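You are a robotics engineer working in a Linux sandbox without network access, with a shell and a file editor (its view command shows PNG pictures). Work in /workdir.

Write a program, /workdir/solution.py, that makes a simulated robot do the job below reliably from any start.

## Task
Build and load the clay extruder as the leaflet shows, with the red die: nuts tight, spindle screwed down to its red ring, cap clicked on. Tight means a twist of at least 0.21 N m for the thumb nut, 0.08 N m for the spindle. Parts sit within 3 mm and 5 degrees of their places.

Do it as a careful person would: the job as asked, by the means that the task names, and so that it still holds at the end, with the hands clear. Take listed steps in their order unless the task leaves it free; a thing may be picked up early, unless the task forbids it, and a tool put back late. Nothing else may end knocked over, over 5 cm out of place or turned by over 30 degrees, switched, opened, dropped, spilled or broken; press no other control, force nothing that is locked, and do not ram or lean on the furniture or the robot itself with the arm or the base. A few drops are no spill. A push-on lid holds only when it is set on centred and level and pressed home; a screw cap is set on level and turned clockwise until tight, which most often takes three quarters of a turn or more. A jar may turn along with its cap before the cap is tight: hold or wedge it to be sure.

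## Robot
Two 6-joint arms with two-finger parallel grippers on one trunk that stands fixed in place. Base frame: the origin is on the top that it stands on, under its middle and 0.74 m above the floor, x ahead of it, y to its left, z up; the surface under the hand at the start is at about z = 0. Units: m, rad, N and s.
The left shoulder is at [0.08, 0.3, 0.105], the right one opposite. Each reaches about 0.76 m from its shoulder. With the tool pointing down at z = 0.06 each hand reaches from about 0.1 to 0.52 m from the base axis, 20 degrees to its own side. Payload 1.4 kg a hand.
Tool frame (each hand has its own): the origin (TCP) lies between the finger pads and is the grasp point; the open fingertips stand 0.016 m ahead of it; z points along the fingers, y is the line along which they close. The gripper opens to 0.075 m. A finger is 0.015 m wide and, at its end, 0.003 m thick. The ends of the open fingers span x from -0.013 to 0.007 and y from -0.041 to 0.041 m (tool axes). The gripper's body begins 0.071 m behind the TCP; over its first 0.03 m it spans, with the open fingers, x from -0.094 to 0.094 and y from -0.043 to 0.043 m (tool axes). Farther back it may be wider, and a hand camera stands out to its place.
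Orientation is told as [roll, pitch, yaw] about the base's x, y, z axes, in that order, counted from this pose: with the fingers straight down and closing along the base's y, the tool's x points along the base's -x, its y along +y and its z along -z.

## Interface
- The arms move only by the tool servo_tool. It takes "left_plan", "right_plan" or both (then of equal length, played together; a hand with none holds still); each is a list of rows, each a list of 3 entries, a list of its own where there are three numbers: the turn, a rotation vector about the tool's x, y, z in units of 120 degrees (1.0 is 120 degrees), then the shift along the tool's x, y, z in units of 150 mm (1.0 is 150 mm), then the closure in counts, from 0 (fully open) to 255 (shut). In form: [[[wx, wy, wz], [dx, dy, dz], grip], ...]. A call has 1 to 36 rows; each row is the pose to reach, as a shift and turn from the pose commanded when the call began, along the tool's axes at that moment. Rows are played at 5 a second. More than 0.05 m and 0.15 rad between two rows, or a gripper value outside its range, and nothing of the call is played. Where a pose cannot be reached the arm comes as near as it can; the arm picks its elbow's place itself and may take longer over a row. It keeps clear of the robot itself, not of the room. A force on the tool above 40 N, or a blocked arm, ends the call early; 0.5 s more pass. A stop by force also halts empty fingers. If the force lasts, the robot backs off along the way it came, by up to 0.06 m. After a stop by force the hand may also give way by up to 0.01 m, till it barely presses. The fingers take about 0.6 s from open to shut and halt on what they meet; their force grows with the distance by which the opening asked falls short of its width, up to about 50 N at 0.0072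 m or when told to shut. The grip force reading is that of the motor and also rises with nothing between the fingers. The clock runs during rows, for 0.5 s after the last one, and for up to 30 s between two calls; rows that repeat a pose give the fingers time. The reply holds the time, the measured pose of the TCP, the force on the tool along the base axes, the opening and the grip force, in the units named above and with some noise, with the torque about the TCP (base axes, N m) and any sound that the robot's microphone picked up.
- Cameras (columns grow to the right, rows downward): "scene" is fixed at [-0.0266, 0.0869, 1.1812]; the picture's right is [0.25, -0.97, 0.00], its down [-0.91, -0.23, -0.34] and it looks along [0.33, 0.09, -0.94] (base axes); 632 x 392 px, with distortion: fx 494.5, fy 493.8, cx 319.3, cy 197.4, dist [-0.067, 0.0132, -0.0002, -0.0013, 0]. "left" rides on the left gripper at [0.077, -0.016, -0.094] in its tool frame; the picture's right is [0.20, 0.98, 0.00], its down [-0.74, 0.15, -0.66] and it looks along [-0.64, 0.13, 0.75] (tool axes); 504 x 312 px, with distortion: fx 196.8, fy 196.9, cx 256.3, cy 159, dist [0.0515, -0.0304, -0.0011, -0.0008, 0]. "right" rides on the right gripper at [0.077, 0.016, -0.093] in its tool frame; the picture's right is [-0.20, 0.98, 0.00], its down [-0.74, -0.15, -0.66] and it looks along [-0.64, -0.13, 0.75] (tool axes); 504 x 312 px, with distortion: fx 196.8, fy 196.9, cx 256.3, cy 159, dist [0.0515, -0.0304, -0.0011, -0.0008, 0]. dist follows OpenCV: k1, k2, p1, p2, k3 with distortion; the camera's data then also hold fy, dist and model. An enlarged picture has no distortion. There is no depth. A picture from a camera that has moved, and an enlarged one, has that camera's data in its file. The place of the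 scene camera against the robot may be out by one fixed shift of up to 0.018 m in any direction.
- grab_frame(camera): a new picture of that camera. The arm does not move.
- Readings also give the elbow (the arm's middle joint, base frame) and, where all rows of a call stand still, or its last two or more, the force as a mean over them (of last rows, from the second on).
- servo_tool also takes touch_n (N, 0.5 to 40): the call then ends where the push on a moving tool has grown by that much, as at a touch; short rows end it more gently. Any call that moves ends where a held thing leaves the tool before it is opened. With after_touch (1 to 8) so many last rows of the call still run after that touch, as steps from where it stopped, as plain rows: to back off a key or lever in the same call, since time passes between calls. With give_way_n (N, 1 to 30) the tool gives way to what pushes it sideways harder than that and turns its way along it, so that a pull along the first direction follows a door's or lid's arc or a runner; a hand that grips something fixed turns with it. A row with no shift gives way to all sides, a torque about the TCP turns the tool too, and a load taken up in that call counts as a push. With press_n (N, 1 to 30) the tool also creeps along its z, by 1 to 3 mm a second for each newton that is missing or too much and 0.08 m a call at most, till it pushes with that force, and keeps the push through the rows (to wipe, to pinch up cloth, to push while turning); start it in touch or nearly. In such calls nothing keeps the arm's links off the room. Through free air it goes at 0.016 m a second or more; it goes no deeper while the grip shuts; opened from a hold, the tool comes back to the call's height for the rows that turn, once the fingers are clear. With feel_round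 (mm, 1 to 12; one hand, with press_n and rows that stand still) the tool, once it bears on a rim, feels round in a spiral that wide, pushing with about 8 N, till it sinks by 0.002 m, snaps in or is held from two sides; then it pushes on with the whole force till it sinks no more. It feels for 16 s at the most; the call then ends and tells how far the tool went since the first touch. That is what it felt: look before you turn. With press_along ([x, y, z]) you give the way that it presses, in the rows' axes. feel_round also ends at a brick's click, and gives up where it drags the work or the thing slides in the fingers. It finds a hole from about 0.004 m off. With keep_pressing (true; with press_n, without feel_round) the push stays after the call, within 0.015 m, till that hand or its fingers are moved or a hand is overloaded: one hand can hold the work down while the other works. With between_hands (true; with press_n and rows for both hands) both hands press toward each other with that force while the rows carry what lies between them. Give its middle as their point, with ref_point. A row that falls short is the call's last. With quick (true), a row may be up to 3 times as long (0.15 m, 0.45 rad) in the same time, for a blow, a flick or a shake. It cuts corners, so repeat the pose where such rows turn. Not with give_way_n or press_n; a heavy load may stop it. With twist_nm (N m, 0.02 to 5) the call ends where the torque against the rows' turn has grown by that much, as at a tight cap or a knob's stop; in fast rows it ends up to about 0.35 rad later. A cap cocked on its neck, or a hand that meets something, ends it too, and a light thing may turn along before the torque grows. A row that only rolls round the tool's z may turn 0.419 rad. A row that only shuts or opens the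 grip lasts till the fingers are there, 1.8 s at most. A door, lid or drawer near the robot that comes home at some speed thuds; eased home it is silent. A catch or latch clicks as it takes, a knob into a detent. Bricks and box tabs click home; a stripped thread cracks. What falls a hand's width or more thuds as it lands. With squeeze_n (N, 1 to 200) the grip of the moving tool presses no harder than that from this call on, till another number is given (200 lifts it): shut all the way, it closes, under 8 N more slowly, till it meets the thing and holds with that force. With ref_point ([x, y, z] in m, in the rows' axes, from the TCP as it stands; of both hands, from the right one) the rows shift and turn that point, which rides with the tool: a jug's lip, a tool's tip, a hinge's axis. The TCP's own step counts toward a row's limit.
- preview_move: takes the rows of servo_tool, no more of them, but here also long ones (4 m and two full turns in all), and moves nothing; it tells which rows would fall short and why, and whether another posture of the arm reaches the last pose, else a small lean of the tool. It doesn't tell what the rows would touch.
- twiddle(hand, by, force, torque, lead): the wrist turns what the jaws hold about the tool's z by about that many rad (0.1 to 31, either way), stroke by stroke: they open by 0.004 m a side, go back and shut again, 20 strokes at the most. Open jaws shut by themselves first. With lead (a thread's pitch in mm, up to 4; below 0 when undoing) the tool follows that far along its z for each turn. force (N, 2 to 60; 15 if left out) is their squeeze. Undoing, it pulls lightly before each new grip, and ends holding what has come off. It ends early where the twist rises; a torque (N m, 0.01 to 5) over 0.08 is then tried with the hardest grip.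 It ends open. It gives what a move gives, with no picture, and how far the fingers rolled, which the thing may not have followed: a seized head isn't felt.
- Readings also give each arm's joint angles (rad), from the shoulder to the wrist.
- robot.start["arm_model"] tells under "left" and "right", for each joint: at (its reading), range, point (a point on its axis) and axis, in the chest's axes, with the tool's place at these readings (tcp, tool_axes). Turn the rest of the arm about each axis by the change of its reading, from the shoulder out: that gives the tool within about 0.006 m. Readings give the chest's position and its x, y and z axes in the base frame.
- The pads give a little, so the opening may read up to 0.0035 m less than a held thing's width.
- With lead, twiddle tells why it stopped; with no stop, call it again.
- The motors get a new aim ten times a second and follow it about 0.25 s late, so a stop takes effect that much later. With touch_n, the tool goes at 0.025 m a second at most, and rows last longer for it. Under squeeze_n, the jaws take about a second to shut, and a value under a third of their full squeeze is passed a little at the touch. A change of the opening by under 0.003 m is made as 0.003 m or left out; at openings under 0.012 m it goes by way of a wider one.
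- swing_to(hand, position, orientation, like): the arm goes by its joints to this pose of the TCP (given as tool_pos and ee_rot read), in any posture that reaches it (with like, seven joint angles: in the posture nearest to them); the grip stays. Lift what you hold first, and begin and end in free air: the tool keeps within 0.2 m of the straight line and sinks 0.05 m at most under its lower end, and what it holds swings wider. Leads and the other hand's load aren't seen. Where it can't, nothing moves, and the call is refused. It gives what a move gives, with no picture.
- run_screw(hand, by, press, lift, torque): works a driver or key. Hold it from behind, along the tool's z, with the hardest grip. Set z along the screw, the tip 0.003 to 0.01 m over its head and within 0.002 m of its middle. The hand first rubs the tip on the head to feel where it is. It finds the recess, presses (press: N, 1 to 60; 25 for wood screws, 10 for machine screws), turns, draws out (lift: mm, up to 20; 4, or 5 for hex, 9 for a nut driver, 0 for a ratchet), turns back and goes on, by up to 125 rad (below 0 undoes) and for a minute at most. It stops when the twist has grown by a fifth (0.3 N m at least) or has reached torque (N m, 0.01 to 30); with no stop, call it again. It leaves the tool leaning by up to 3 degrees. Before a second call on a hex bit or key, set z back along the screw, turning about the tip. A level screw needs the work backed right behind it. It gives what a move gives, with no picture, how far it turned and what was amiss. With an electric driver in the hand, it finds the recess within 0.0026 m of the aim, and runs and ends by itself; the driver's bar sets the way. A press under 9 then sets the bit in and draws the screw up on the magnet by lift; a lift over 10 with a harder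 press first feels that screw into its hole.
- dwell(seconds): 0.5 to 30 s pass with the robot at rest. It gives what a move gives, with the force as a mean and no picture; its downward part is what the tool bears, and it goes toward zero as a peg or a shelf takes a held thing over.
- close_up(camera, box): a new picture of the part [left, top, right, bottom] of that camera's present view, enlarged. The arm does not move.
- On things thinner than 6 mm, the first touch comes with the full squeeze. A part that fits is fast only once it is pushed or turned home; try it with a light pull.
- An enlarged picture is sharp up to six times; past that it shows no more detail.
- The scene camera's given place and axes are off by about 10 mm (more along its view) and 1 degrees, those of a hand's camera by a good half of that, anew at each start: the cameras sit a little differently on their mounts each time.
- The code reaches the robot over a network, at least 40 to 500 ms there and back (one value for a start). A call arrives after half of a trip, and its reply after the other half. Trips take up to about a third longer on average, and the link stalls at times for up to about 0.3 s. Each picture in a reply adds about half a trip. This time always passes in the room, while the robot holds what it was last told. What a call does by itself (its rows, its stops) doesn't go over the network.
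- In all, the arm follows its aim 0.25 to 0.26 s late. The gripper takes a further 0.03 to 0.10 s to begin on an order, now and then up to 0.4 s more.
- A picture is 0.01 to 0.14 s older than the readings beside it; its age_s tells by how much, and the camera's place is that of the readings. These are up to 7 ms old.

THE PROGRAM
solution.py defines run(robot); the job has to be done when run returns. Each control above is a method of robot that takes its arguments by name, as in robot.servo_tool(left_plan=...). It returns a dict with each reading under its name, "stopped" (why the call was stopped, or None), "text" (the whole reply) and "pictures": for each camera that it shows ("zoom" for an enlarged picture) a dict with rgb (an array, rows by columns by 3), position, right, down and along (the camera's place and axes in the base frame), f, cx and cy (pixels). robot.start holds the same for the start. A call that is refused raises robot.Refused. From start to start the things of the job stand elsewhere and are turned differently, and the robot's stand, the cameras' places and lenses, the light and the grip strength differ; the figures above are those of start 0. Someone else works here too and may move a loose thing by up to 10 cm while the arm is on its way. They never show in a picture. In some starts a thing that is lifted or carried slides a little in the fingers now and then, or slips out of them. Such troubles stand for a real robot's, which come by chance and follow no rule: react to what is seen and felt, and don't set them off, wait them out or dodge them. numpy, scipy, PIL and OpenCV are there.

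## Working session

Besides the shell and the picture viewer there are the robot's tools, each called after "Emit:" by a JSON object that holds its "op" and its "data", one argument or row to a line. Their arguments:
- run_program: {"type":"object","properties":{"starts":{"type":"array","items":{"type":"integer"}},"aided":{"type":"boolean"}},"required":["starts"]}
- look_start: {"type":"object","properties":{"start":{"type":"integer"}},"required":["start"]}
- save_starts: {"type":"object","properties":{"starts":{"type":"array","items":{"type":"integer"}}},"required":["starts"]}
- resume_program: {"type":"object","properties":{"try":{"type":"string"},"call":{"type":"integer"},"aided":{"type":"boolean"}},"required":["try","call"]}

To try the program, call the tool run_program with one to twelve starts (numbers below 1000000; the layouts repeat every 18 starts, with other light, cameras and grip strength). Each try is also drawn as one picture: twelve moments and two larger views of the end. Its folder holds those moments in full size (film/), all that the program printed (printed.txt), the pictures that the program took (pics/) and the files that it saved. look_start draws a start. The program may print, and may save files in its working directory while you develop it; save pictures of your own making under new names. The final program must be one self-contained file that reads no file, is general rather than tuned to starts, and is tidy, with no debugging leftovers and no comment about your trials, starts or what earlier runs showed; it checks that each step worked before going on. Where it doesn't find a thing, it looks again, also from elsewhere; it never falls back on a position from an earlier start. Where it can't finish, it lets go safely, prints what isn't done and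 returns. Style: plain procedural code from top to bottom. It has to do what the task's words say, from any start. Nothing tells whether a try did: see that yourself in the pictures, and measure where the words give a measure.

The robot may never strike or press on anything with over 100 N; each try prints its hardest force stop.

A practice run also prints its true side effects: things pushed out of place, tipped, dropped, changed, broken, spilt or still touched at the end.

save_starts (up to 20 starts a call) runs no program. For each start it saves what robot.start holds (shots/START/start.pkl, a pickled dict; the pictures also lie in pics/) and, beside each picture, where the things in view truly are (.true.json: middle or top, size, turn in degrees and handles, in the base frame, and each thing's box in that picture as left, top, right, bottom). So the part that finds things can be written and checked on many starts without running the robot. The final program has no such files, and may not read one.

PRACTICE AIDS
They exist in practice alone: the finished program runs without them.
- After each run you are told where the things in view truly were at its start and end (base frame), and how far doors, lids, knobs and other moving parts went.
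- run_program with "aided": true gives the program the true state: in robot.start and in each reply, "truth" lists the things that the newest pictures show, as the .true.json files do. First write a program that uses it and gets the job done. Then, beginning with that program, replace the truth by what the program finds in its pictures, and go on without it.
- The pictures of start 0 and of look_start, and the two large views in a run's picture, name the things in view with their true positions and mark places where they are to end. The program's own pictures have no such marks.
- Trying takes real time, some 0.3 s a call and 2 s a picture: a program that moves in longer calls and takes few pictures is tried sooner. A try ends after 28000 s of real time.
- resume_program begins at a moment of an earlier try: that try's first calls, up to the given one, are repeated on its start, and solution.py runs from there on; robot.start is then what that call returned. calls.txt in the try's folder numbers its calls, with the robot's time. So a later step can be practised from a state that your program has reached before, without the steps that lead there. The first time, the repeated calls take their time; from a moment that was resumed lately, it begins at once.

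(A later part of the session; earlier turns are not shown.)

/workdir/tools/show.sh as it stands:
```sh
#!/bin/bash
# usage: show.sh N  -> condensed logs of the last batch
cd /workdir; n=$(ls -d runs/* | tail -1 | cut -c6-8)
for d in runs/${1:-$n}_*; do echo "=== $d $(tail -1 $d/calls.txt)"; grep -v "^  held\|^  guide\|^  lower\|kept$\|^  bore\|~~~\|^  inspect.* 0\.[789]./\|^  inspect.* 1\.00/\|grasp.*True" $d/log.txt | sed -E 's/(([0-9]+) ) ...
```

Emit:
{"op": "run_program", "data": {
  "starts": [21,23,30,31,33,34,53,47,40,46,36,37]
}}

```text
start 21: the program ran to its end; ended at 837 s after 673 calls; force stops 0; side effects: none; picture: runs/051_start21/film.png
truly, at the start (base frame, m): strap die middle [0.174, -0.071, 0.008], turned 154.0 degrees; extruder barrel middle [0.366, 0.051, 0.043], turned 20.0 degrees; clay slug middle [0.469, -0.053, 0.015], turned -175.0 degrees; clay slug middle [0.524, -0.369, 0.015], turned -121.0 degrees; piston middle [0.439, -0.165, 0.018], turned -132.0 degrees; crosshead middle [0.288, -0.479, 0.007], turned -99.0 degrees; wing handle middle [0.29, -0.313, 0.009], turned 88.0 degrees; thumb nut middle [0.216, -0.382, 0.008], turned -29.0 degrees; thumb nut middle [0.134, -0.458, 0.008], turned -165.0 degrees; spindle middle [0.302, -0.621, 0.012], turned 11.0 degrees; lock cap middle [0.465, -0.385, 0.009], turned -67.0 degrees; bagged clay middle [0.45, 0.25, 0.043], turned -94.0 degrees; spindle block middle [0.425, -0.5, 0.017], turned -90.0 degrees; star die middle [0.255, -0.17, 0.008], turned -70.0 degrees; leaflet middle [0.623, -0.065, 0.133], turned -87.0 degrees; coil die middle [0.265, 0.01, 0.008], turned -70.0 degrees
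truly, at the end (base frame, m): strap die middle [0.36, -0.3, 0.06], turned 91.0 degrees; extruder barrel middle [0.393, -0.05, 0.029], turned 27.0 degrees; clay slug middle [0.469, -0.053, 0.015], turned -175.0 degrees; clay slug middle [0.524, -0.369, 0.015], turned -121.0 degrees; piston middle [0.439, -0.165, 0.018], turned -132.0 degrees; wing handle middle [0.29, -0.313, 0.009], turned 88.0 degrees; thumb nut middle [0.134, -0.458, 0.008], turned -165.0 degrees; spindle middle [0.302, -0.621, 0.012], turned 11.0 degrees; lock cap middle [0.465, -0.385, 0.009], turned -67.0 degrees; spindle block middle [0.425, -0.5, 0.017], turned -90.0 degrees

start 23: the program ran to its end; ended at 2014 s after 952 calls; force stops 0; side effects: none; picture: runs/051_start23/film.png
truly, at the start (base frame, m): strap die middle [0.084, -0.083, 0.008], turned 104.0 degrees; extruder barrel middle [0.38, 0.045, 0.043], turned -58.0 degrees; clay slug middle [0.216, -0.383, 0.015], turned 149.0 degrees; clay slug middle [0.449, -0.07, 0.015], turned 12.0 degrees; piston middle [0.382, 0.135, 0.018], turned 58.0 degrees; crosshead middle [0.502, -0.189, 0.007], turned -87.0 degrees; wing handle middle [0.302, -0.311, 0.009], turned 111.0 degrees; thumb nut middle [0.141, -0.152, 0.008], turned 94.0 degrees; thumb nut middle [0.229, -0.234, 0.008], turned -102.0 degrees; spindle middle [0.181, -0.491, 0.012], turned 157.0 degrees; lock cap middle [0.495, -0.407, 0.009], turned 143.0 degrees; bagged clay middle [0.45, 0.35, 0.043], turned -94.0 degrees; spindle block middle [0.425, -0.4, 0.017], turned -90.0 degrees; coil die middle [0.265, 0.11, 0.008], turned -70.0 degrees; star die middle [0.255, -0.07, 0.008], turned -70.0 degrees; leaflet middle [0.661,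 0.037, 0.133], turned -88.0 degrees
truly, at the end (base frame, m): extruder barrel middle [0.36, -0.201, 0.105], turned -99.0 degrees; piston middle [0.36, -0.2, 0.146], turned 27.0 degrees; crosshead middle [0.361, -0.199, 0.174], turned 90.0 degrees; wing handle middle [0.361, -0.199, 0.248], turned -90.0 degrees; thumb nut middle [0.36, -0.256, 0.189], turned 115.0 degrees; thumb nut middle [0.36, -0.144, 0.189], turned -116.0 degrees; spindle middle [0.361, -0.199, 0.215], turned -95.0 degrees; lock cap middle [0.361, -0.199, 0.266], turned -98.0 degrees; spindle block middle [0.425, -0.4, 0.017], turned -90.0 degrees

start 30: the program ran to its end; ended at 1826 s after 839 calls; force stops 0; side effects: none; picture: runs/051_start30/film.png
truly, at the start (base frame, m): strap die middle [0.483, -0.017, 0.008], turned 48.0 degrees; extruder barrel middle [0.484, -0.222, 0.043], turned 3.0 degrees; clay slug middle [0.147, -0.166, 0.015], turned -173.0 degrees; clay slug middle [0.378, 0.034, 0.015], turned -164.0 degrees; piston middle [0.458, 0.12, 0.018], turned 149.0 degrees; crosshead middle [0.319, -0.527, 0.007], turned 155.0 degrees; wing handle middle [0.175, 0.039, 0.009], turned 176.0 degrees; thumb nut middle [0.316, -0.358, 0.008], turned 152.0 degrees; thumb nut middle [0.171, -0.427, 0.008], turned 63.0 degrees; spindle middle [0.201, -0.301, 0.012], turned -112.0 degrees; lock cap middle [0.222, -0.43, 0.009], turned 137.0 degrees; bagged clay middle [0.45, 0.35, 0.043], turned -94.0 degrees; coil die middle [0.265, 0.11, 0.008], turned -70.0 degrees; spindle block middle [0.425, -0.4, 0.017], turned -90.0 degrees; long ware board middle [0.48, -0.7, 0.006], turned -88.0 degrees; leaflet middle [0.656, -0.023, 0.133], turned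 -92.0 degrees
truly, at the end (base frame, m): strap die middle [0.36, -0.2, 0.06], turned 89.0 degrees; extruder barrel middle [0.359, -0.2, 0.105], turned 3.0 degrees; clay slug middle [0.361, -0.201, 0.083], turned 166.0 degrees; piston middle [0.36, -0.2, 0.146], turned 120.0 degrees; crosshead middle [0.361, -0.201, 0.174], turned -90.0 degrees; wing handle middle [0.361, -0.201, 0.248], turned -90.0 degrees; thumb nut middle [0.36, -0.144, 0.189], turned -148.0 degrees; thumb nut middle [0.36, -0.256, 0.189], turned -175.0 degrees; spindle middle [0.361, -0.201, 0.215], turned -116.0 degrees; lock cap middle [0.361, -0.201, 0.266], turned -147.0 degrees; spindle block middle [0.425, -0.4, 0.017], turned -90.0 degrees

start 31: the program ran to its end; ended at 3460 s after 1934 calls; force stops 0; side effects: none; picture: runs/051_start31/film.png
truly, at the start (base frame, m): strap die middle [0.241, 0.348, 0.008], turned -4.0 degrees; extruder barrel middle [0.394, 0.666, 0.043], turned -133.0 degrees; clay slug middle [0.38, 0.538, 0.015], turned 82.0 degrees; clay slug middle [0.48, 0.632, 0.015], turned 43.0 degrees; piston middle [0.456, 0.398, 0.018], turned 176.0 degrees; crosshead middle [0.255, 0.127, 0.007], turned -85.0 degrees; wing handle middle [0.118, 0.48, 0.009], turned -70.0 degrees; thumb nut middle [0.178, 0.063, 0.008], turned -169.0 degrees; thumb nut middle [0.333, 0.139, 0.008], turned 141.0 degrees; spindle middle [0.188, 0.282, 0.013], turned 177.0 degrees; lock cap middle [0.168, 0.175, 0.009], turned 130.0 degrees; coil die middle [0.265, 0.61, 0.008], turned -70.0 degrees; long ware board middle [0.48, -0.2, 0.006], turned -88.0 degrees; star die middle [0.255, 0.43, 0.008], turned -70.0 degrees; bagged clay middle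 [0.45, 0.85, 0.043], turned -94.0 degrees; spindle block middle [0.425, 0.1, 0.017], turned -90.0 degrees
truly, at the end (base frame, m): strap die middle [0.36, 0.3, 0.06], turned -92.0 degrees; extruder barrel middle [0.359, 0.3, 0.105], turned -179.0 degrees; clay slug middle [0.361, 0.3, 0.083], turned 47.0 degrees; clay slug middle [0.357, 0.299, 0.113], turned 5.0 degrees; piston middle [0.359, 0.299, 0.146], turned -169.0 degrees; crosshead middle [0.36, 0.3, 0.174], turned -90.0 degrees; wing handle middle [0.361, 0.299, 0.248], turned 90.0 degrees; thumb nut middle [0.36, 0.244, 0.189], turned -85.0 degrees; thumb nut middle [0.36, 0.356, 0.189], turned -160.0 degrees; spindle middle [0.36, 0.3, 0.215], turned 171.0 degrees; lock cap middle [0.36, 0.3, 0.266], turned -140.0 degrees; star die middle [0.255, 0.43, 0.008], turned -70.0 degrees; coil die middle [0.265, 0.61, 0.008], turned -70.0 degrees

start 33: the program ran to its end; ended at 2083 s after 950 calls; force stops 0; side effects: none; picture: runs/051_start33/film.png
truly, at the start (base frame, m): strap die middle [0.363, -0.001, 0.008], turned -88.0 degrees; extruder barrel middle [0.376, 0.085, 0.043], turned 176.0 degrees; clay slug middle [0.148, -0.104, 0.015], turned 0.0 degrees; clay slug middle [0.13, 0.008, 0.015], turned 66.0 degrees; piston middle [0.48, -0.135, 0.018], turned -110.0 degrees; crosshead middle [0.52, -0.318, 0.007], turned 167.0 degrees; wing handle middle [0.216, -0.223, 0.009], turned 107.0 degrees; thumb nut middle [0.268, 0.005, 0.008], turned -78.0 degrees; thumb nut middle [0.513, -0.231, 0.008], turned -116.0 degrees; spindle middle [0.28, -0.458, 0.013], turned 111.0 degrees; lock cap middle [0.205, -0.407, 0.009], turned -134.0 degrees; bagged clay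 middle [0.45, 0.35, 0.043], turned -94.0 degrees; coil die middle [0.265, 0.11, 0.008], turned -70.0 degrees; long ware board middle [0.48, -0.7, 0.006], turned -88.0 degrees; spindle block middle [0.425, -0.4, 0.017], turned -90.0 degrees; leaflet middle [0.652, 0.024, 0.133], turned -93.0 degrees
truly, at the end (base frame, m): extruder barrel middle [0.359, -0.2, 0.105], turned 123.0 degrees; piston middle [0.359, -0.2, 0.146], turned -81.0 degrees; crosshead middle [0.36, -0.2, 0.174], turned -91.0 degrees; wing handle middle [0.361, -0.201, 0.248], turned -90.0 degrees; thumb nut middle [0.36, -0.256, 0.189], turned -119.0 degrees; thumb nut middle [0.36, -0.144, 0.189], turned -110.0 degrees; spindle middle [0.36, -0.2, 0.215], turned -97.0 degrees; lock cap middle [0.36, -0.2, 0.266], turned -45.0 degrees; spindle block middle [0.425, -0.4, 0.017], turned -90.0 degrees

start 34: the program ran to its end; ended at 2090 s after 843 calls; force stops 0; side effects: none; picture: runs/051_start34/film.png
truly, at the start (base frame, m): strap die middle [0.353, -0.037, 0.008], turned 9.0 degrees; extruder barrel middle [0.461, -0.154, 0.043], turned 165.0 degrees; clay slug middle [0.332, -0.458, 0.015], turned -102.0 degrees; clay slug middle [0.408, 0.035, 0.015], turned 102.0 degrees; piston middle [0.133, -0.186, 0.018], turned 85.0 degrees; crosshead middle [0.292, -0.571, 0.007], turned 22.0 degrees; wing handle middle [0.209, -0.339, 0.009], turned -149.0 degrees; thumb nut middle [0.597, -0.413, 0.008], turned -58.0 degrees; thumb nut middle [0.495, -0.413, 0.008], turned 63.0 degrees; spindle middle [0.176, -0.473, 0.012], turned -167.0 degrees; lock cap middle [0.476, -0.29, 0.009], turned 135.0 degrees; bagged clay middle [0.45, 0.25, 0.043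], turned -94.0 degrees; spindle block middle [0.425, -0.5, 0.017], turned -90.0 degrees; coil die middle [0.265, 0.01, 0.008], turned -70.0 degrees; star die middle [0.255, -0.17, 0.008], turned -70.0 degrees; long ware board middle [0.48, -0.8, 0.006], turned -88.0 degrees
truly, at the end (base frame, m): strap die middle [0.361, -0.3, 0.06], turned -92.0 degrees; extruder barrel middle [0.36, -0.3, 0.105], turned 149.0 degrees; clay slug middle [0.361, -0.299, 0.083], turned 56.0 degrees; piston middle [0.36, -0.3, 0.146], turned 69.0 degrees; crosshead middle [0.36, -0.299, 0.174], turned -90.0 degrees; wing handle middle [0.361, -0.299, 0.248], turned 90.0 degrees; thumb nut middle [0.36, -0.356, 0.189], turned -30.0 degrees; thumb nut middle [0.36, -0.244, 0.189], turned 87.0 degrees; spindle middle [0.36, -0.299, 0.215], turned -111.0 degrees; lock cap middle [0.36, -0.299, 0.266], turned 60.0 degrees; spindle block middle [0.425, -0.5, 0.017], turned -90.0 degrees

start 53: the program ran to its end; ended at 2345 s after 1387 calls; force stops 0; side effects: none; picture: runs/051_start53/film.png
truly, at the start (base frame, m): strap die middle [0.134, 0.418, 0.008], turned -53.0 degrees; extruder barrel middle [0.504, 0.22, 0.043], turned -106.0 degrees; clay slug middle [0.359, 0.462, 0.015], turned -89.0 degrees; clay slug middle [0.434, 0.475, 0.015], turned -86.0 degrees; piston middle [0.445, 0.547, 0.018], turned -118.0 degrees; crosshead middle [0.248, 0.038, 0.007], turned 41.0 degrees; wing handle middle [0.257, 0.213, 0.009], turned 58.0 degrees; thumb nut middle [0.438, 0.01, 0.008], turned -85.0 degrees; thumb nut middle [0.151, 0.226, 0.008], turned -152.0 degrees; spindle middle [0.452, 0.3, 0.014], turned -177.0 degrees; lock cap middle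 [0.38, 0.001, 0.009], turned 115.0 degrees; coil die middle [0.265, 0.61, 0.008], turned -70.0 degrees; long ware board middle [0.48, -0.2, 0.006], turned -88.0 degrees; star die middle [0.255, 0.43, 0.008], turned -70.0 degrees; bagged clay middle [0.45, 0.85, 0.043], turned -94.0 degrees; spindle block middle [0.425, 0.1, 0.017], turned -90.0 degrees
truly, at the end (base frame, m): strap die middle [0.359, 0.3, 0.06], turned -91.0 degrees; extruder barrel middle [0.359, 0.3, 0.105], turned -107.0 degrees; clay slug middle [0.358, 0.299, 0.113], turned -122.0 degrees; piston middle [0.359, 0.3, 0.146], turned -149.0 degrees; crosshead middle [0.36, 0.3, 0.174], turned 90.0 degrees; wing handle middle [0.361, 0.3, 0.248], turned 90.0 degrees; thumb nut middle [0.36, 0.356, 0.189], turned -10.0 degrees; thumb nut middle [0.36, 0.244, 0.189], turned -148.0 degrees; spindle middle [0.36, 0.3, 0.215], turned -129.0 degrees; lock cap middle [0.36, 0.3, 0.266], turned 159.0 degrees; star die middle [0.255, 0.43, 0.008], turned -70.0 degrees; coil die middle [0.265, 0.61, 0.008], turned -70.0 degrees

start 47: the program ran to its end; ended at 1978 s after 825 calls; force stops 0; side effects: none; picture: runs/051_start47/film.png
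truly, at the start (base frame, m): strap die middle [0.397, 0.634, 0.008], turned 106.0 degrees; extruder barrel middle [0.451, 0.451, 0.043], turned 35.0 degrees; clay slug middle [0.358, 0.188, 0.015], turned -84.0 degrees; clay slug middle [0.144, 0.447, 0.015], turned -115.0 degrees; piston middle [0.446, 0.344, 0.018], turned 48.0 degrees; crosshead middle [0.525, 0.215, 0.007], turned -164.0 degrees; wing handle middle [0.268, 0.262, 0.009], turned -116.0 degrees; thumb nut middle [0.338, 0.125, 0.008], turned -62.0 degrees; thumb nut middle [0.239, 0.126, 0.008], turned -156.0 degrees; spindle middle [0.09, 0.077, 0.012], turned 126.0 degrees; lock cap middle [0.415, 0.169, 0.009], turned -12.0 degrees; long ware board middle [0.48, -0.2, 0.006], turned -88.0 degrees; spindle block middle [0.425, 0.1, 0.017], turned -90.0 degrees; star die middle [0.255, 0.43, 0.008], turned -70.0 degrees; leaflet middle [0.634, 0.529, 0.133], turned -97.0 degrees; coil die middle [0.265, 0.61, 0.008], turned -70.0 degrees
truly, at the end (base frame, m): strap die middle [0.36, 0.299, 0.06], turned 89.0 degrees; extruder barrel middle [0.359, 0.299, 0.105], turned 20.0 degrees; clay slug middle [0.358, 0.298, 0.113], turned -143.0 degrees; piston middle [0.359, 0.3, 0.146], turned 93.0 degrees; crosshead middle [0.36, 0.301, 0.174], turned -90.0 degrees; wing handle middle [0.361, 0.301, 0.248], turned 90.0 degrees; thumb nut middle [0.36, 0.356, 0.189], turned 8.0 degrees; thumb nut middle [0.36, 0.244, 0.189], turned -102.0 degrees; spindle middle [0.36, 0.301, 0.215], turned -116.0 degrees; lock cap middle [0.36, 0.301, 0.266], turned -13.0 degrees; star die middle [0.255, 0.43, 0.008], turned -70.0 degrees; coil die middle [0.265, 0.61, 0.008], turned -70.0 degrees

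start 40: the program ran to its end; ended at 947 s after 555 calls; force stops 0; side effects: none; picture: runs/051_start40/film.png
truly, at the start (base frame, m): strap die middle [0.246, -0.291, 0.008], turned 112.0 degrees; extruder barrel middle [0.482, -0.252, 0.043], turned -43.0 degrees; clay slug middle [0.405, -0.128, 0.015], turned -31.0 degrees; piston middle [0.502, -0.063, 0.018], turned -19.0 degrees; crosshead middle [0.348, -0.428, 0.007], turned 5.0 degrees; wing handle middle [0.185, -0.464, 0.009], turned -23.0 degrees; thumb nut middle [0.498, -0.44, 0.008], turned 127.0 degrees; thumb nut middle [0.19, -0.662, 0.008], turned 81.0 degrees; spindle middle [0.189, -0.573, 0.012], turned -101.0 degrees; lock cap middle [0.307, -0.642, 0.009], turned 177.0 degrees; bagged clay middle [0.45, 0.25, 0.043], turned -94.0 degrees; spindle block middle [0.425, -0.5, 0.017], turned -90.0 degrees; star die middle [0.255, -0.17, 0.008], turned -70.0 degrees; coil die middle [0.265, 0.01, 0.008], turned -70.0 degrees; leaflet middle [0.657, -0.069, 0.133], turned -90.0 degrees
truly, at the end (base frame, m): strap die middle [0.261, -0.448, 0.017], turned -11.0 degrees; extruder barrel middle [0.482, -0.252, 0.043], turned -43.0 degrees; clay slug middle [0.405, -0.128, 0.015], turned -31.0 degrees; clay slug middle [0.162, -0.352, 0.015], turned -101.0 degrees; piston middle [0.502, -0.063, 0.018], turned -19.0 degrees; crosshead middle [0.348, -0.428, 0.007], turned 6.0 degrees; wing handle middle [0.185, -0.464, 0.009], turned -23.0 degrees; thumb nut middle [0.498, -0.44, 0.008], turned 127.0 degrees; spindle middle [0.189, -0.573, 0.012], turned -101.0 degrees; lock cap middle [0.307, -0.642, 0.009], turned 177.0 degrees; spindle block middle [0.425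, -0.5, 0.017], turned -90.0 degrees

start 46: the program ran to its end; ended at 1382 s after 601 calls; force stops 0; side effects: none; picture: runs/051_start46/film.png
truly, at the start (base frame, m): strap die middle [0.427, 0.037, 0.008], turned -159.0 degrees; extruder barrel middle [0.166, -0.13, 0.043], turned 178.0 degrees; clay slug middle [0.508, -0.246, 0.015], turned 98.0 degrees; clay slug middle [0.489, -0.065, 0.015], turned -128.0 degrees; piston middle [0.351, 0.129, 0.018], turned 11.0 degrees; crosshead middle [0.17, -0.511, 0.007], turned 109.0 degrees; wing handle middle [0.197, -0.241, 0.009], turned 7.0 degrees; thumb nut middle [0.349, -0.545, 0.008], turned -34.0 degrees; thumb nut middle [0.328, -0.388, 0.008], turned -54.0 degrees; lock cap middle [0.278, -0.522, 0.009], turned 124.0 degrees; bagged clay middle [0.45, 0.35, 0.043], turned -94.0 degrees; spindle block middle [0.425, -0.4, 0.017], turned -90.0 degrees; coil die middle [0.265, 0.11, 0.008], turned -70.0 degrees; star die middle [0.255, -0.07, 0.008], turned -70.0 degrees; leaflet middle [0.652, 0.021, 0.133], turned -93.0 degrees; long ware board middle [0.48, -0.7, 0.006], turned -88.0 degrees
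truly, at the end (base frame, m): strap die middle [0.359, -0.2, 0.06], turned -86.0 degrees; extruder barrel middle [0.359, -0.2, 0.105], turned 134.0 degrees; piston middle [0.359, -0.2, 0.146], turned -30.0 degrees; crosshead middle [0.36, -0.2, 0.174], turned -91.0 degrees; wing handle middle [0.197, -0.241, 0.009], turned 7.0 degrees; thumb nut middle [0.36, -0.144, 0.189], turned 62.0 degrees; thumb nut middle [0.36, -0.256, 0.189], turned -37.0 degrees; spindle middle [0.053, -0.128, 0.013], turned -51.0 degrees; lock cap middle [0.278, -0.522, 0.009], turned 124.0 degrees; star die middle [0.255, -0.07, 0.008], turned -70.0 degrees; coil die middle [0.265, 0.11, 0.008], turned -70.0 degrees

start 36: the program ran to its end; ended at 2090 s after 1030 calls; force stops 0; side effects: none; picture: runs/051_start36/film.png
truly, at the start (base frame, m): strap die middle [0.362, 0.547, 0.008], turned 95.0 degrees; extruder barrel middle [0.472, 0.431, 0.043], turned 148.0 degrees; clay slug middle [0.448, 0.272, 0.015], turned 134.0 degrees; clay slug middle [0.529, 0.215, 0.015], turned 136.0 degrees; piston middle [0.346, 0.642, 0.018], turned 155.0 degrees; crosshead middle [0.289, 0.06, 0.007], turned -84.0 degrees; wing handle middle [0.236, 0.282, 0.009], turned -150.0 degrees; thumb nut middle [0.231, -0.028, 0.008], turned 1.0 degrees; thumb nut middle [0.393, -0.049, 0.008], turned 118.0 degrees; spindle middle [0.183, 0.103, 0.012], turned 115.0 degrees; long ware board middle [0.48, -0.2, 0.006], turned -88.0 degrees; spindle block middle [0.425, 0.1, 0.017], turned -90.0 degrees; star die middle [0.255, 0.43, 0.008], turned -70.0 degrees; leaflet middle [0.639, 0.54, 0.133], turned -90.0 degrees; coil die middle [0.265, 0.61, 0.008], turned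 -70.0 degrees
truly, at the end (base frame, m): strap die middle [0.36, 0.301, 0.06], turned 89.0 degrees; extruder barrel middle [0.36, 0.301, 0.105], turned 148.0 degrees; clay slug middle [0.361, 0.299, 0.113], turned -152.0 degrees; clay slug middle [0.36, 0.299, 0.083], turned 151.0 degrees; crosshead middle [0.36, 0.299, 0.174], turned -90.0 degrees; wing handle middle [0.361, 0.299, 0.248], turned 90.0 degrees; thumb nut middle [0.36, 0.356, 0.189], turned 99.0 degrees; spindle middle [0.36, 0.299, 0.215], turned -83.0 degrees; lock cap middle [0.36, 0.299, 0.266], turned -10.0 degrees; star die middle [0.255, 0.43, 0.008], turned -70.0 degrees; coil die middle [0.265, 0.61, 0.008], turned -70.0 degrees

start 37: the program ran to its end; ended at 2250 s after 962 calls; force stops 0; side effects: none; picture: runs/051_start37/film.png
truly, at the start (base frame, m): strap die middle [0.431, 0.033, 0.008], turned 131.0 degrees; extruder barrel middle [0.453, -0.112, 0.043], turned 117.0 degrees; clay slug middle [0.479, -0.2, 0.015], turned -93.0 degrees; clay slug middle [0.453, 0.118, 0.015], turned 112.0 degrees; piston middle [0.33, 0.013, 0.018], turned -92.0 degrees; crosshead middle [0.387, -0.485, 0.007], turned 170.0 degrees; wing handle middle [0.24, -0.205, 0.009], turned -71.0 degrees; thumb nut middle [0.133, -0.207, 0.008], turned 108.0 degrees; thumb nut middle [0.212, -0.513, 0.008], turned -87.0 degrees; spindle middle [0.242, -0.404, 0.012], turned -26.0 degrees; lock cap middle [0.229, -0.334, 0.009], turned 166.0 degrees; bagged clay middle [0.45, 0.35, 0.043], turned -94.0 degrees; spindle block middle [0.425, -0.4, 0.017], turned -90.0 degrees; coil die middle [0.265, 0.11, 0.008], turned -70.0 degrees; star die middle [0.255, -0.07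, 0.008], turned -70.0 degrees; leaflet middle [0.633, 0.012, 0.133], turned -85.0 degrees
truly, at the end (base frame, m): strap die middle [0.36, -0.2, 0.06], turned 91.0 degrees; extruder barrel middle [0.359, -0.2, 0.105], turned 71.0 degrees; clay slug middle [0.357, -0.198, 0.113], turned 91.0 degrees; piston middle [0.359, -0.2, 0.146], turned -123.0 degrees; crosshead middle [0.36, -0.2, 0.174], turned -90.0 degrees; wing handle middle [0.361, -0.2, 0.248], turned 90.0 degrees; thumb nut middle [0.36, -0.256, 0.189], turned 145.0 degrees; thumb nut middle [0.36, -0.144, 0.189], turned 32.0 degrees; spindle middle [0.36, -0.2, 0.215], turned 131.0 degrees; lock cap middle [0.36, -0.2, 0.266], turned -59.0 degrees; spindle block middle [0.425, -0.4, 0.017], turned -90.0 degrees
```

```bash
cd /workdir; for s in 21 40; do echo == $s; grep -v "kept$" runs/051_start$s/log.txt | cut -c1-230 | head -36; done; echo == 46; sed -n '/# fasten_spindle/,$p' runs/051_start46/log.txt | grep -v "kept$" | cut -c1-230 | head -40
```

```text
== 21
# calibrate 46.0
# take_stock 149.7
# seat_die 149.7
  held 176 die gap 44.0 fit 0.96/161 [-1.2  0.4 14.3] lean -11.5 side 0.0 
  grasp 162 die True lean 10 [174.6 -72.2   1.6] at 0 yaw -0  gap 44.0
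  held 196 die gap 44.0 fit 0.92/145 [-1.2  0.3 13.9] lean -10.7 side -0.0 
  held 199 die gap 44.0 fit 0.95/157 [-1.   0.4 13.6] lean -10.3 side -0.2 
  guide stand [-0.9  0.5  1.1] 0.73/238
  lower die n=1 sight [-0.2 -0.5 -0.1] [-0.3 -0.3  6. ] >-2 [-0.3 -0.5 -0.1  0.   0.1 -0.2] [ 1.  -0.3  2.5]
  inspect die [-1.3  0.2  1.6 -0.6  1.3 -0. ] 1.00/139 []
# seat_barrel 223.2
  held 244 barrel gap 56.4 fit 0.78/111 [-2.9  0.  13.7] lean 32.9 side 0.1 
  grasp 230 barrel True lean 32 [363.9  49.3  -0.7] at -1 yaw 45  gap 56.4
  STOP stopped in row 5 (right hand): the held thing left the tool; the comma 248.2
  at travel < bring < insert < seat_barrel t 249.2
Setback: the arm was stopped on its way (stopped in row 5 (right hand): the held thing left the tool; the commanded pose is now the measured one).
  at search < take < insert < seat_barrel t 373.7
Setback: the barrel is not to be found.
  at search < take < insert < seat_barrel t 488.6
Setback: the barrel is not to be found.
  at search < take < insert < seat_barrel t 604.2
Setback: the barrel is not to be found.
  at search < take < insert < seat_barrel t 715.8
Setback: the barrel is not to be found.
  at search < take < insert < seat_barrel t 832.7
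Setback: the barrel is not to be found.
# stand_back 832.7
Not done: the barrel, the first slug, the second slug, the piston, the crosshead, the first nut, the second nut, the spindle, the handle, the turn of the handle, the cap.
== 40
# calibrate 21.4
# take_stock 163.8
# seat_die 163.8
  held 199 die gap 44.0 fit 0.93/161 [-4.5  0.1 16. ] lean 12.4 side -0.1 
  grasp 174 die True lean 12 [ 257.  -289.3    1.1] at -0 yaw -30  gap 44.0
  laid [ 308.3 -521.6   26.2]
  held 245 die gap 44.0 fit 0.96/171 [ 1.8  0.3 15.1] lean -10.8 side 0.4 
  grasp 222 die True lean 10 [ 301.8 -526.     0.2] at 0 yaw -0  gap 44.0
  STOP stopped in row 6 (right hand): the held thing left the tool; the comma 266.7
  at travel < bring < insert < seat_die t 267.8
Setback: the arm was stopped on its way (stopped in row 6 (right hand): the held thing left the tool; the commanded pose is now the measured one).
  grasp 288 die False lean 0 [ 281.6 -443.     3. ] at 0 yaw -45  gap 52.2
  grasp 305 die False lean 10 [ 271.2 -446.7    0.9] at -0 yaw 180  gap 52.2
  grasp 322 die False lean 0 [ 281.4 -442.6    3. ] at 0 yaw -45  gap 52.2
  grasp 339 die False lean 6 [ 283.3 -442.4    3. ] at -0 yaw -45  gap 52.2
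  grasp 356 die False lean 0 [ 281.5 -442.9    3. ] at 0 yaw -45  gap 52.2
  grasp 372 die False lean 6 [ 283.6 -442.     3. ] at -0 yaw -45  gap 52.2
  grasp 390 die False lean 10 [ 271.2 -447.1    0.3] at -0 yaw 180  gap 52.2
  grasp 406 die False lean 0 [ 280.9 -442.8    3. ] at 0 yaw -45  gap 52.2
  at take < insert < seat_die t 416.4
Setback: the die could not be taken.
  grasp 422 die False lean 6 [ 283.4 -441.7    3. ] at -0 yaw -45  gap 52.2
  grasp 439 die False lean 10 [ 271.1 -447.2    0.4] at -0 yaw 180  gap 52.2
  grasp 455 die False lean 0 [ 276.1 -444.1    3. ] at 0 yaw -45  gap 52.2
  grasp 472 die False lean 6 [ 283.  -442.7    3. ] at -0 yaw -45  gap 52.2
  grasp 489 die False lean 10 [ 271.6 -447.3    1.5] at -0 yaw 180  gap 52.2
  grasp 505 die False lean 10 [ 271.7 -446.8    1.2] at -0 yaw 180  gap 52.2
  grasp 520 die False lean 0 [ 281.5 -442.6    3. ] at 0 yaw -45  gap 52.2
  grasp 537 die False lean 10 [ 271.7 -446.4    0.6] at -0 yaw 180  gap 52.2
  at take < insert < seat_die t 546.8
Setback: the die could not be taken.
  grasp 553 die False lean 12 [ 271.2 -446.8    0.7] at -1 yaw 180  gap 52.2
  grasp 569 die False lean 6 [ 283.2 -441.9    3. ] at -0 yaw -45  gap 52.2
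  grasp 585 die False lean 0 [ 272.  -447.3    3. ] at 0 yaw 150  gap 52.2
  grasp 604 die False lean 0 [ 281.4 -443.3    3. ] at 0 yaw -45  gap 52.2
  grasp 621 die False lean 0 [ 281.6 -442.9    3. ] at 0 yaw -45  gap 52.2
== 46
# fasten_spindle 1289.7
  held 1312 spindle gap 27.1 fit 0.76/120 [-0.9  0.1  6.2] lean -88.9 side -0.0 
  grasp 1296 spindle True lean 88 [ 284.6 -351.9    4.4] at 5 yaw 180  gap 27.1
  laid [  32.1 -120.    20.5]
  held 1350 spindle gap 27.1 fit 0.83/151 [-0.4 -0.2  6.3] lean 53.7 side -0.4 
  grasp 1332 spindle True lean 52 [  94.8 -122.1    3. ] at 4 yaw -0  gap 27.1
  at travel < bring < start_thread < screw_in < fasten_spindle t 1350.3
Setback: there is no clear way for the arm.
Setback: there is no clear way for the arm.
Setback: there is no clear way for the arm.
Setback: there is no clear way for the arm.
Setback: there is no clear way for the arm.
Setback: there is no clear way for the arm.
# stand_back 1350.3
  at travel < lay_down < put_aside < recover < stand_back t 1350.3
Setback: there is no clear way for the arm.
Setback: there is no clear way for the arm.
# open_hand 1350.3
Not done: the spindle, the handle, the turn of the handle, the cap.
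```

```bash
cd /workdir && tools/show.sh 051 170 | awk '/===/{p=($2!~/start(21|40|46)$/)} p' | grep -v "^[0-9].*inspect nut\|HEARD\|^The extr" | cut -c1-220 | uniq | head -130
```

```text
=== runs/051_start23 952 2014.0 s servo_tool
# calibrate 46.2 # take_stock 136.5 # seat_die 136.5 # seat_barrel 200.2 
  STOP stopped in row 5 (right hand): the held thing left the tool; the comma 228.3
  at travel < bring < insert < seat_barrel t 229.1
Setback: the arm was stopped on its way (stopped in row 5 (right hand): the held thing left the tool; the commanded pose is now the measured one).
# load_slug 292.7 # load_slug 349.1 # seat_piston 397.6 # seat_crosshead 446.5 # fasten_nut 503.9 
# fasten_nut 892.8 
# fasten_spindle 1275.0 
  laid [  47.5 -493.    20.5]
120 10! 119 119 120 119 120 119 120 119 120 119 5! 119 2! 115! 120 119 120 119 120 120 120 10! 120 120 [True 0.61 3]   guide crosshead [0.4 2.  0.4] 0.74/42
  ring 3.5 []
# seat_handle 1798.0 
  not seen bag FORGOTTEN
  laid [ 175.3 -687.6   23.4]
# square_handle 1883.6 # click_cap 1904.2 
  laid [197.4  79.5  20. ]
# stand_back 2009.9 
=== runs/051_start30 839 1825.7 s servo_tool
# calibrate 19.2 # take_stock 112.8 # seat_die 112.8 
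  laid [117.9 -90.7  26.4]
# seat_barrel 216.6 # load_slug 253.6 # load_slug 305.5 # seat_piston 354.0 # seat_crosshead 390.2 # fasten_nut 439.1 
# fasten_nut 828.6 
# fasten_spindle 1206.7 
112! 120 112! 105! 120 120 103! 120.. 97! 120.. 103! 120 120 65! 120 [True 0.43 3]   guide crosshead [0.4 0.6 0.2] 0.73/44
  ring 4.0 []
# seat_handle 1668.7 
  laid [116.7 -66.4  23.5]
# square_handle 1756.4 # click_cap 1775.2 
# stand_back 1821.4 
=== runs/051_start31 1934 3459.6 s servo_tool
# calibrate 56.2 # take_stock 169.3 
  at search < take_stock t 320.7
Setback: the spindle is not to be found.
  at search < take_stock t 471.6
Setback: the spindle is not to be found.
  at search < take_stock t 619.6
Setback: the spindle is not to be found.
  at search < take_stock t 770.0
Setback: the spindle is not to be found.
  at search < take_stock t 921.1
Setback: the spindle is not to be found.
  not seen bag FORGOTTEN
  at search < take_stock t 1078.2
Setback: the spindle is not to be found.
# seat_die 1078.2 # seat_barrel 1158.5 # load_slug 1209.6 # load_slug 1267.4 # seat_piston 1330.8 # seat_crosshead 1395.0 # fasten_nut 1459.7 
# fasten_nut 1874.3 
# fasten_spindle 2294.9 
  at search < take < start_thread < screw_in < fasten_spindle t 2446.3
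Setback: the spindle is not to be found.
  at search < take < start_thread < screw_in < fasten_spindle t 2587.1
Setback: the spindle is not to be found.
  at search < take < start_thread < screw_in < fasten_spindle t 2737.6
Setback: the spindle is not to be found.
  laid [ 13.9 511.9  36.7]
120.. 119 120.. 107! 119 5! 120 [True 0.37 2]   guide crosshead [-1.2 -0.2 -0.8] 0.87/48
  ring 3.3 []
# seat_handle 3288.1 
  laid [144.8 751.5  24. ]
# square_handle 3379.1 # click_cap 3399.4 
# stand_back 3455.1 
Not done: the search for all parts.
=== runs/051_start33 950 2082.4 s servo_tool
# calibrate 47.9 # take_stock 150.5 # seat_die 223.0 
  laid [ 241.6 -574.2   26.4]
# seat_barrel 355.4 # load_slug 410.1 # load_slug 451.9 # seat_piston 498.4 # seat_crosshead 551.4 # fasten_nut 630.5 
# fasten_nut 1020.0 
# fasten_spindle 1391.9 
  laid [  82.8 -108.    20.5]
116 116 110! 116 116 8! 116 116 7! 100! 116.. 6! 116 116 116 6! 108! 116.. 115 116 [True 0.54 3]   guide crosshead [-0.5  1.2 -1.2] 0.72/50
  ring 3.8 []
# seat_handle 1907.8 
  laid [  27.2 -640.7   23.4]
# square_handle 2005.4 # click_cap 2023.0 
# stand_back 2078.1 
=== runs/051_start34 843 2090.0 s servo_tool
# calibrate 19.8 # take_stock 128.9 # seat_die 128.9 # seat_barrel 205.1 # load_slug 249.3 # load_slug 300.1 # seat_piston 358.5 # seat_crosshead 406.9 # fasten_nut 463.0 
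# fasten_nut 902.1 
# fasten_spindle 1331.7 
  STOP stopped in row 6 (right hand): the held thing left the tool; the comma 1352.7
  at measure_held < grasp < take < start_thread < screw_in < fasten_spindle t 1353.6
Setback: the spindle is no longer between the fingers.
116 93! 3! 115 4! 112! 116 115 116.. 104! 116 109! 116 116 116 3! 106! [False 0.08 115] 112! [False 0.07 115] 76! [True 0.63 3]   guide crosshead [ 0.   2.  -0.1] 0.72/83
  ring 4.0 []
# seat_handle 1931.5 
  laid [157.4 -85.7  24. ]
# square_handle 2019.5 # click_cap 2038.3 
# stand_back 2086.0 
=== runs/051_start36 1030 2090.4 s servo_tool
# calibrate 50.6 # take_stock 148.0 # seat_die 208.0 
  laid [110.9 511.2  25.8]
# seat_barrel 319.3 # load_slug 360.8 # load_slug 415.6 # seat_piston 467.5 # seat_crosshead 525.6 # fasten_nut 581.7 
# fasten_nut 1010.2 
# fasten_spindle 1420.7 
113! 114! 117 2! 13! 101! 116 100! 116 3! 111! 116.. 113! 105! 107! 116 116 116 103! 116.. [True 0.54 3]   guide crosshead [ 0.5 -0.1 -0.4] 0.72/49
  ring 3.8 []
# seat_handle 1939.3 
  laid [ 97.8 601.3  24.4]
# square_handle 2022.8 # click_cap 2042.3 
# stand_back 2086.6 
=== runs/051_start37 962 2250.1 s servo_tool
# calibrate 60.9 # take_stock 174.9 # seat_die 286.3 
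  laid [  60.  -535.6   26.4]
# seat_barrel 398.4 # load_slug 457.6 # load_slug 510.8 # seat_piston 558.0 # seat_crosshead 614.0 # fasten_nut 666.8 
# fasten_nut 1099.3 
  laid [ 142.3 -562.3   21.1]
# fasten_spindle 1545.6 
  laid [  52.4 -112.8   20.5]
116 115 116 116 115! 116 115 115 115 116 116 115 116 115 116 115 116 115.. 69! 115 115 [True 0.36 2]   guide crosshead [ 0.5  0.9 -0.1] 0.83/57
  ring 3.5 []
# seat_handle 2036.1 
  laid [ 129.3 -703.2   24.4]
# square_handle 2151.7 # click_cap 2171.5 
  not seen cap FORGOTTEN
  grasp 2177 cap False lean 32 [ 217.1 -334.8    0. ] at -1 yaw -45  gap 37.0
# stand_back 2245.4 
=== runs/051_start47 825 1978.2 s servo_tool
# calibrate 15.2 # take_stock 128.4 # seat_die 128.4 
  not seen die FORGOTTEN
  grasp 136 die False lean 18 [398.8 636.7   0. ] at -1 yaw 15  gap 52.1
  laid [265.2  53.1  25.3]
# seat_barrel 282.8 # load_slug 330.4 # load_slug 378.8 # seat_piston 429.1 # seat_crosshead 486.7 # fasten_nut 526.5 
# fasten_nut 920.0 
# fasten_spindle 1322.0 
  laid [176.3 165.9  20.4]
116.. [True 0.42 3]   guide crosshead [-0.1  0.3 -0.5] 0.64/37
  ring 3.8 []
# seat_handle 1806.8 
  laid [361.7 514.1  24. ]
# square_handle 1909.5 # click_cap 1928.3 
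# stand_back 1974.0 
```

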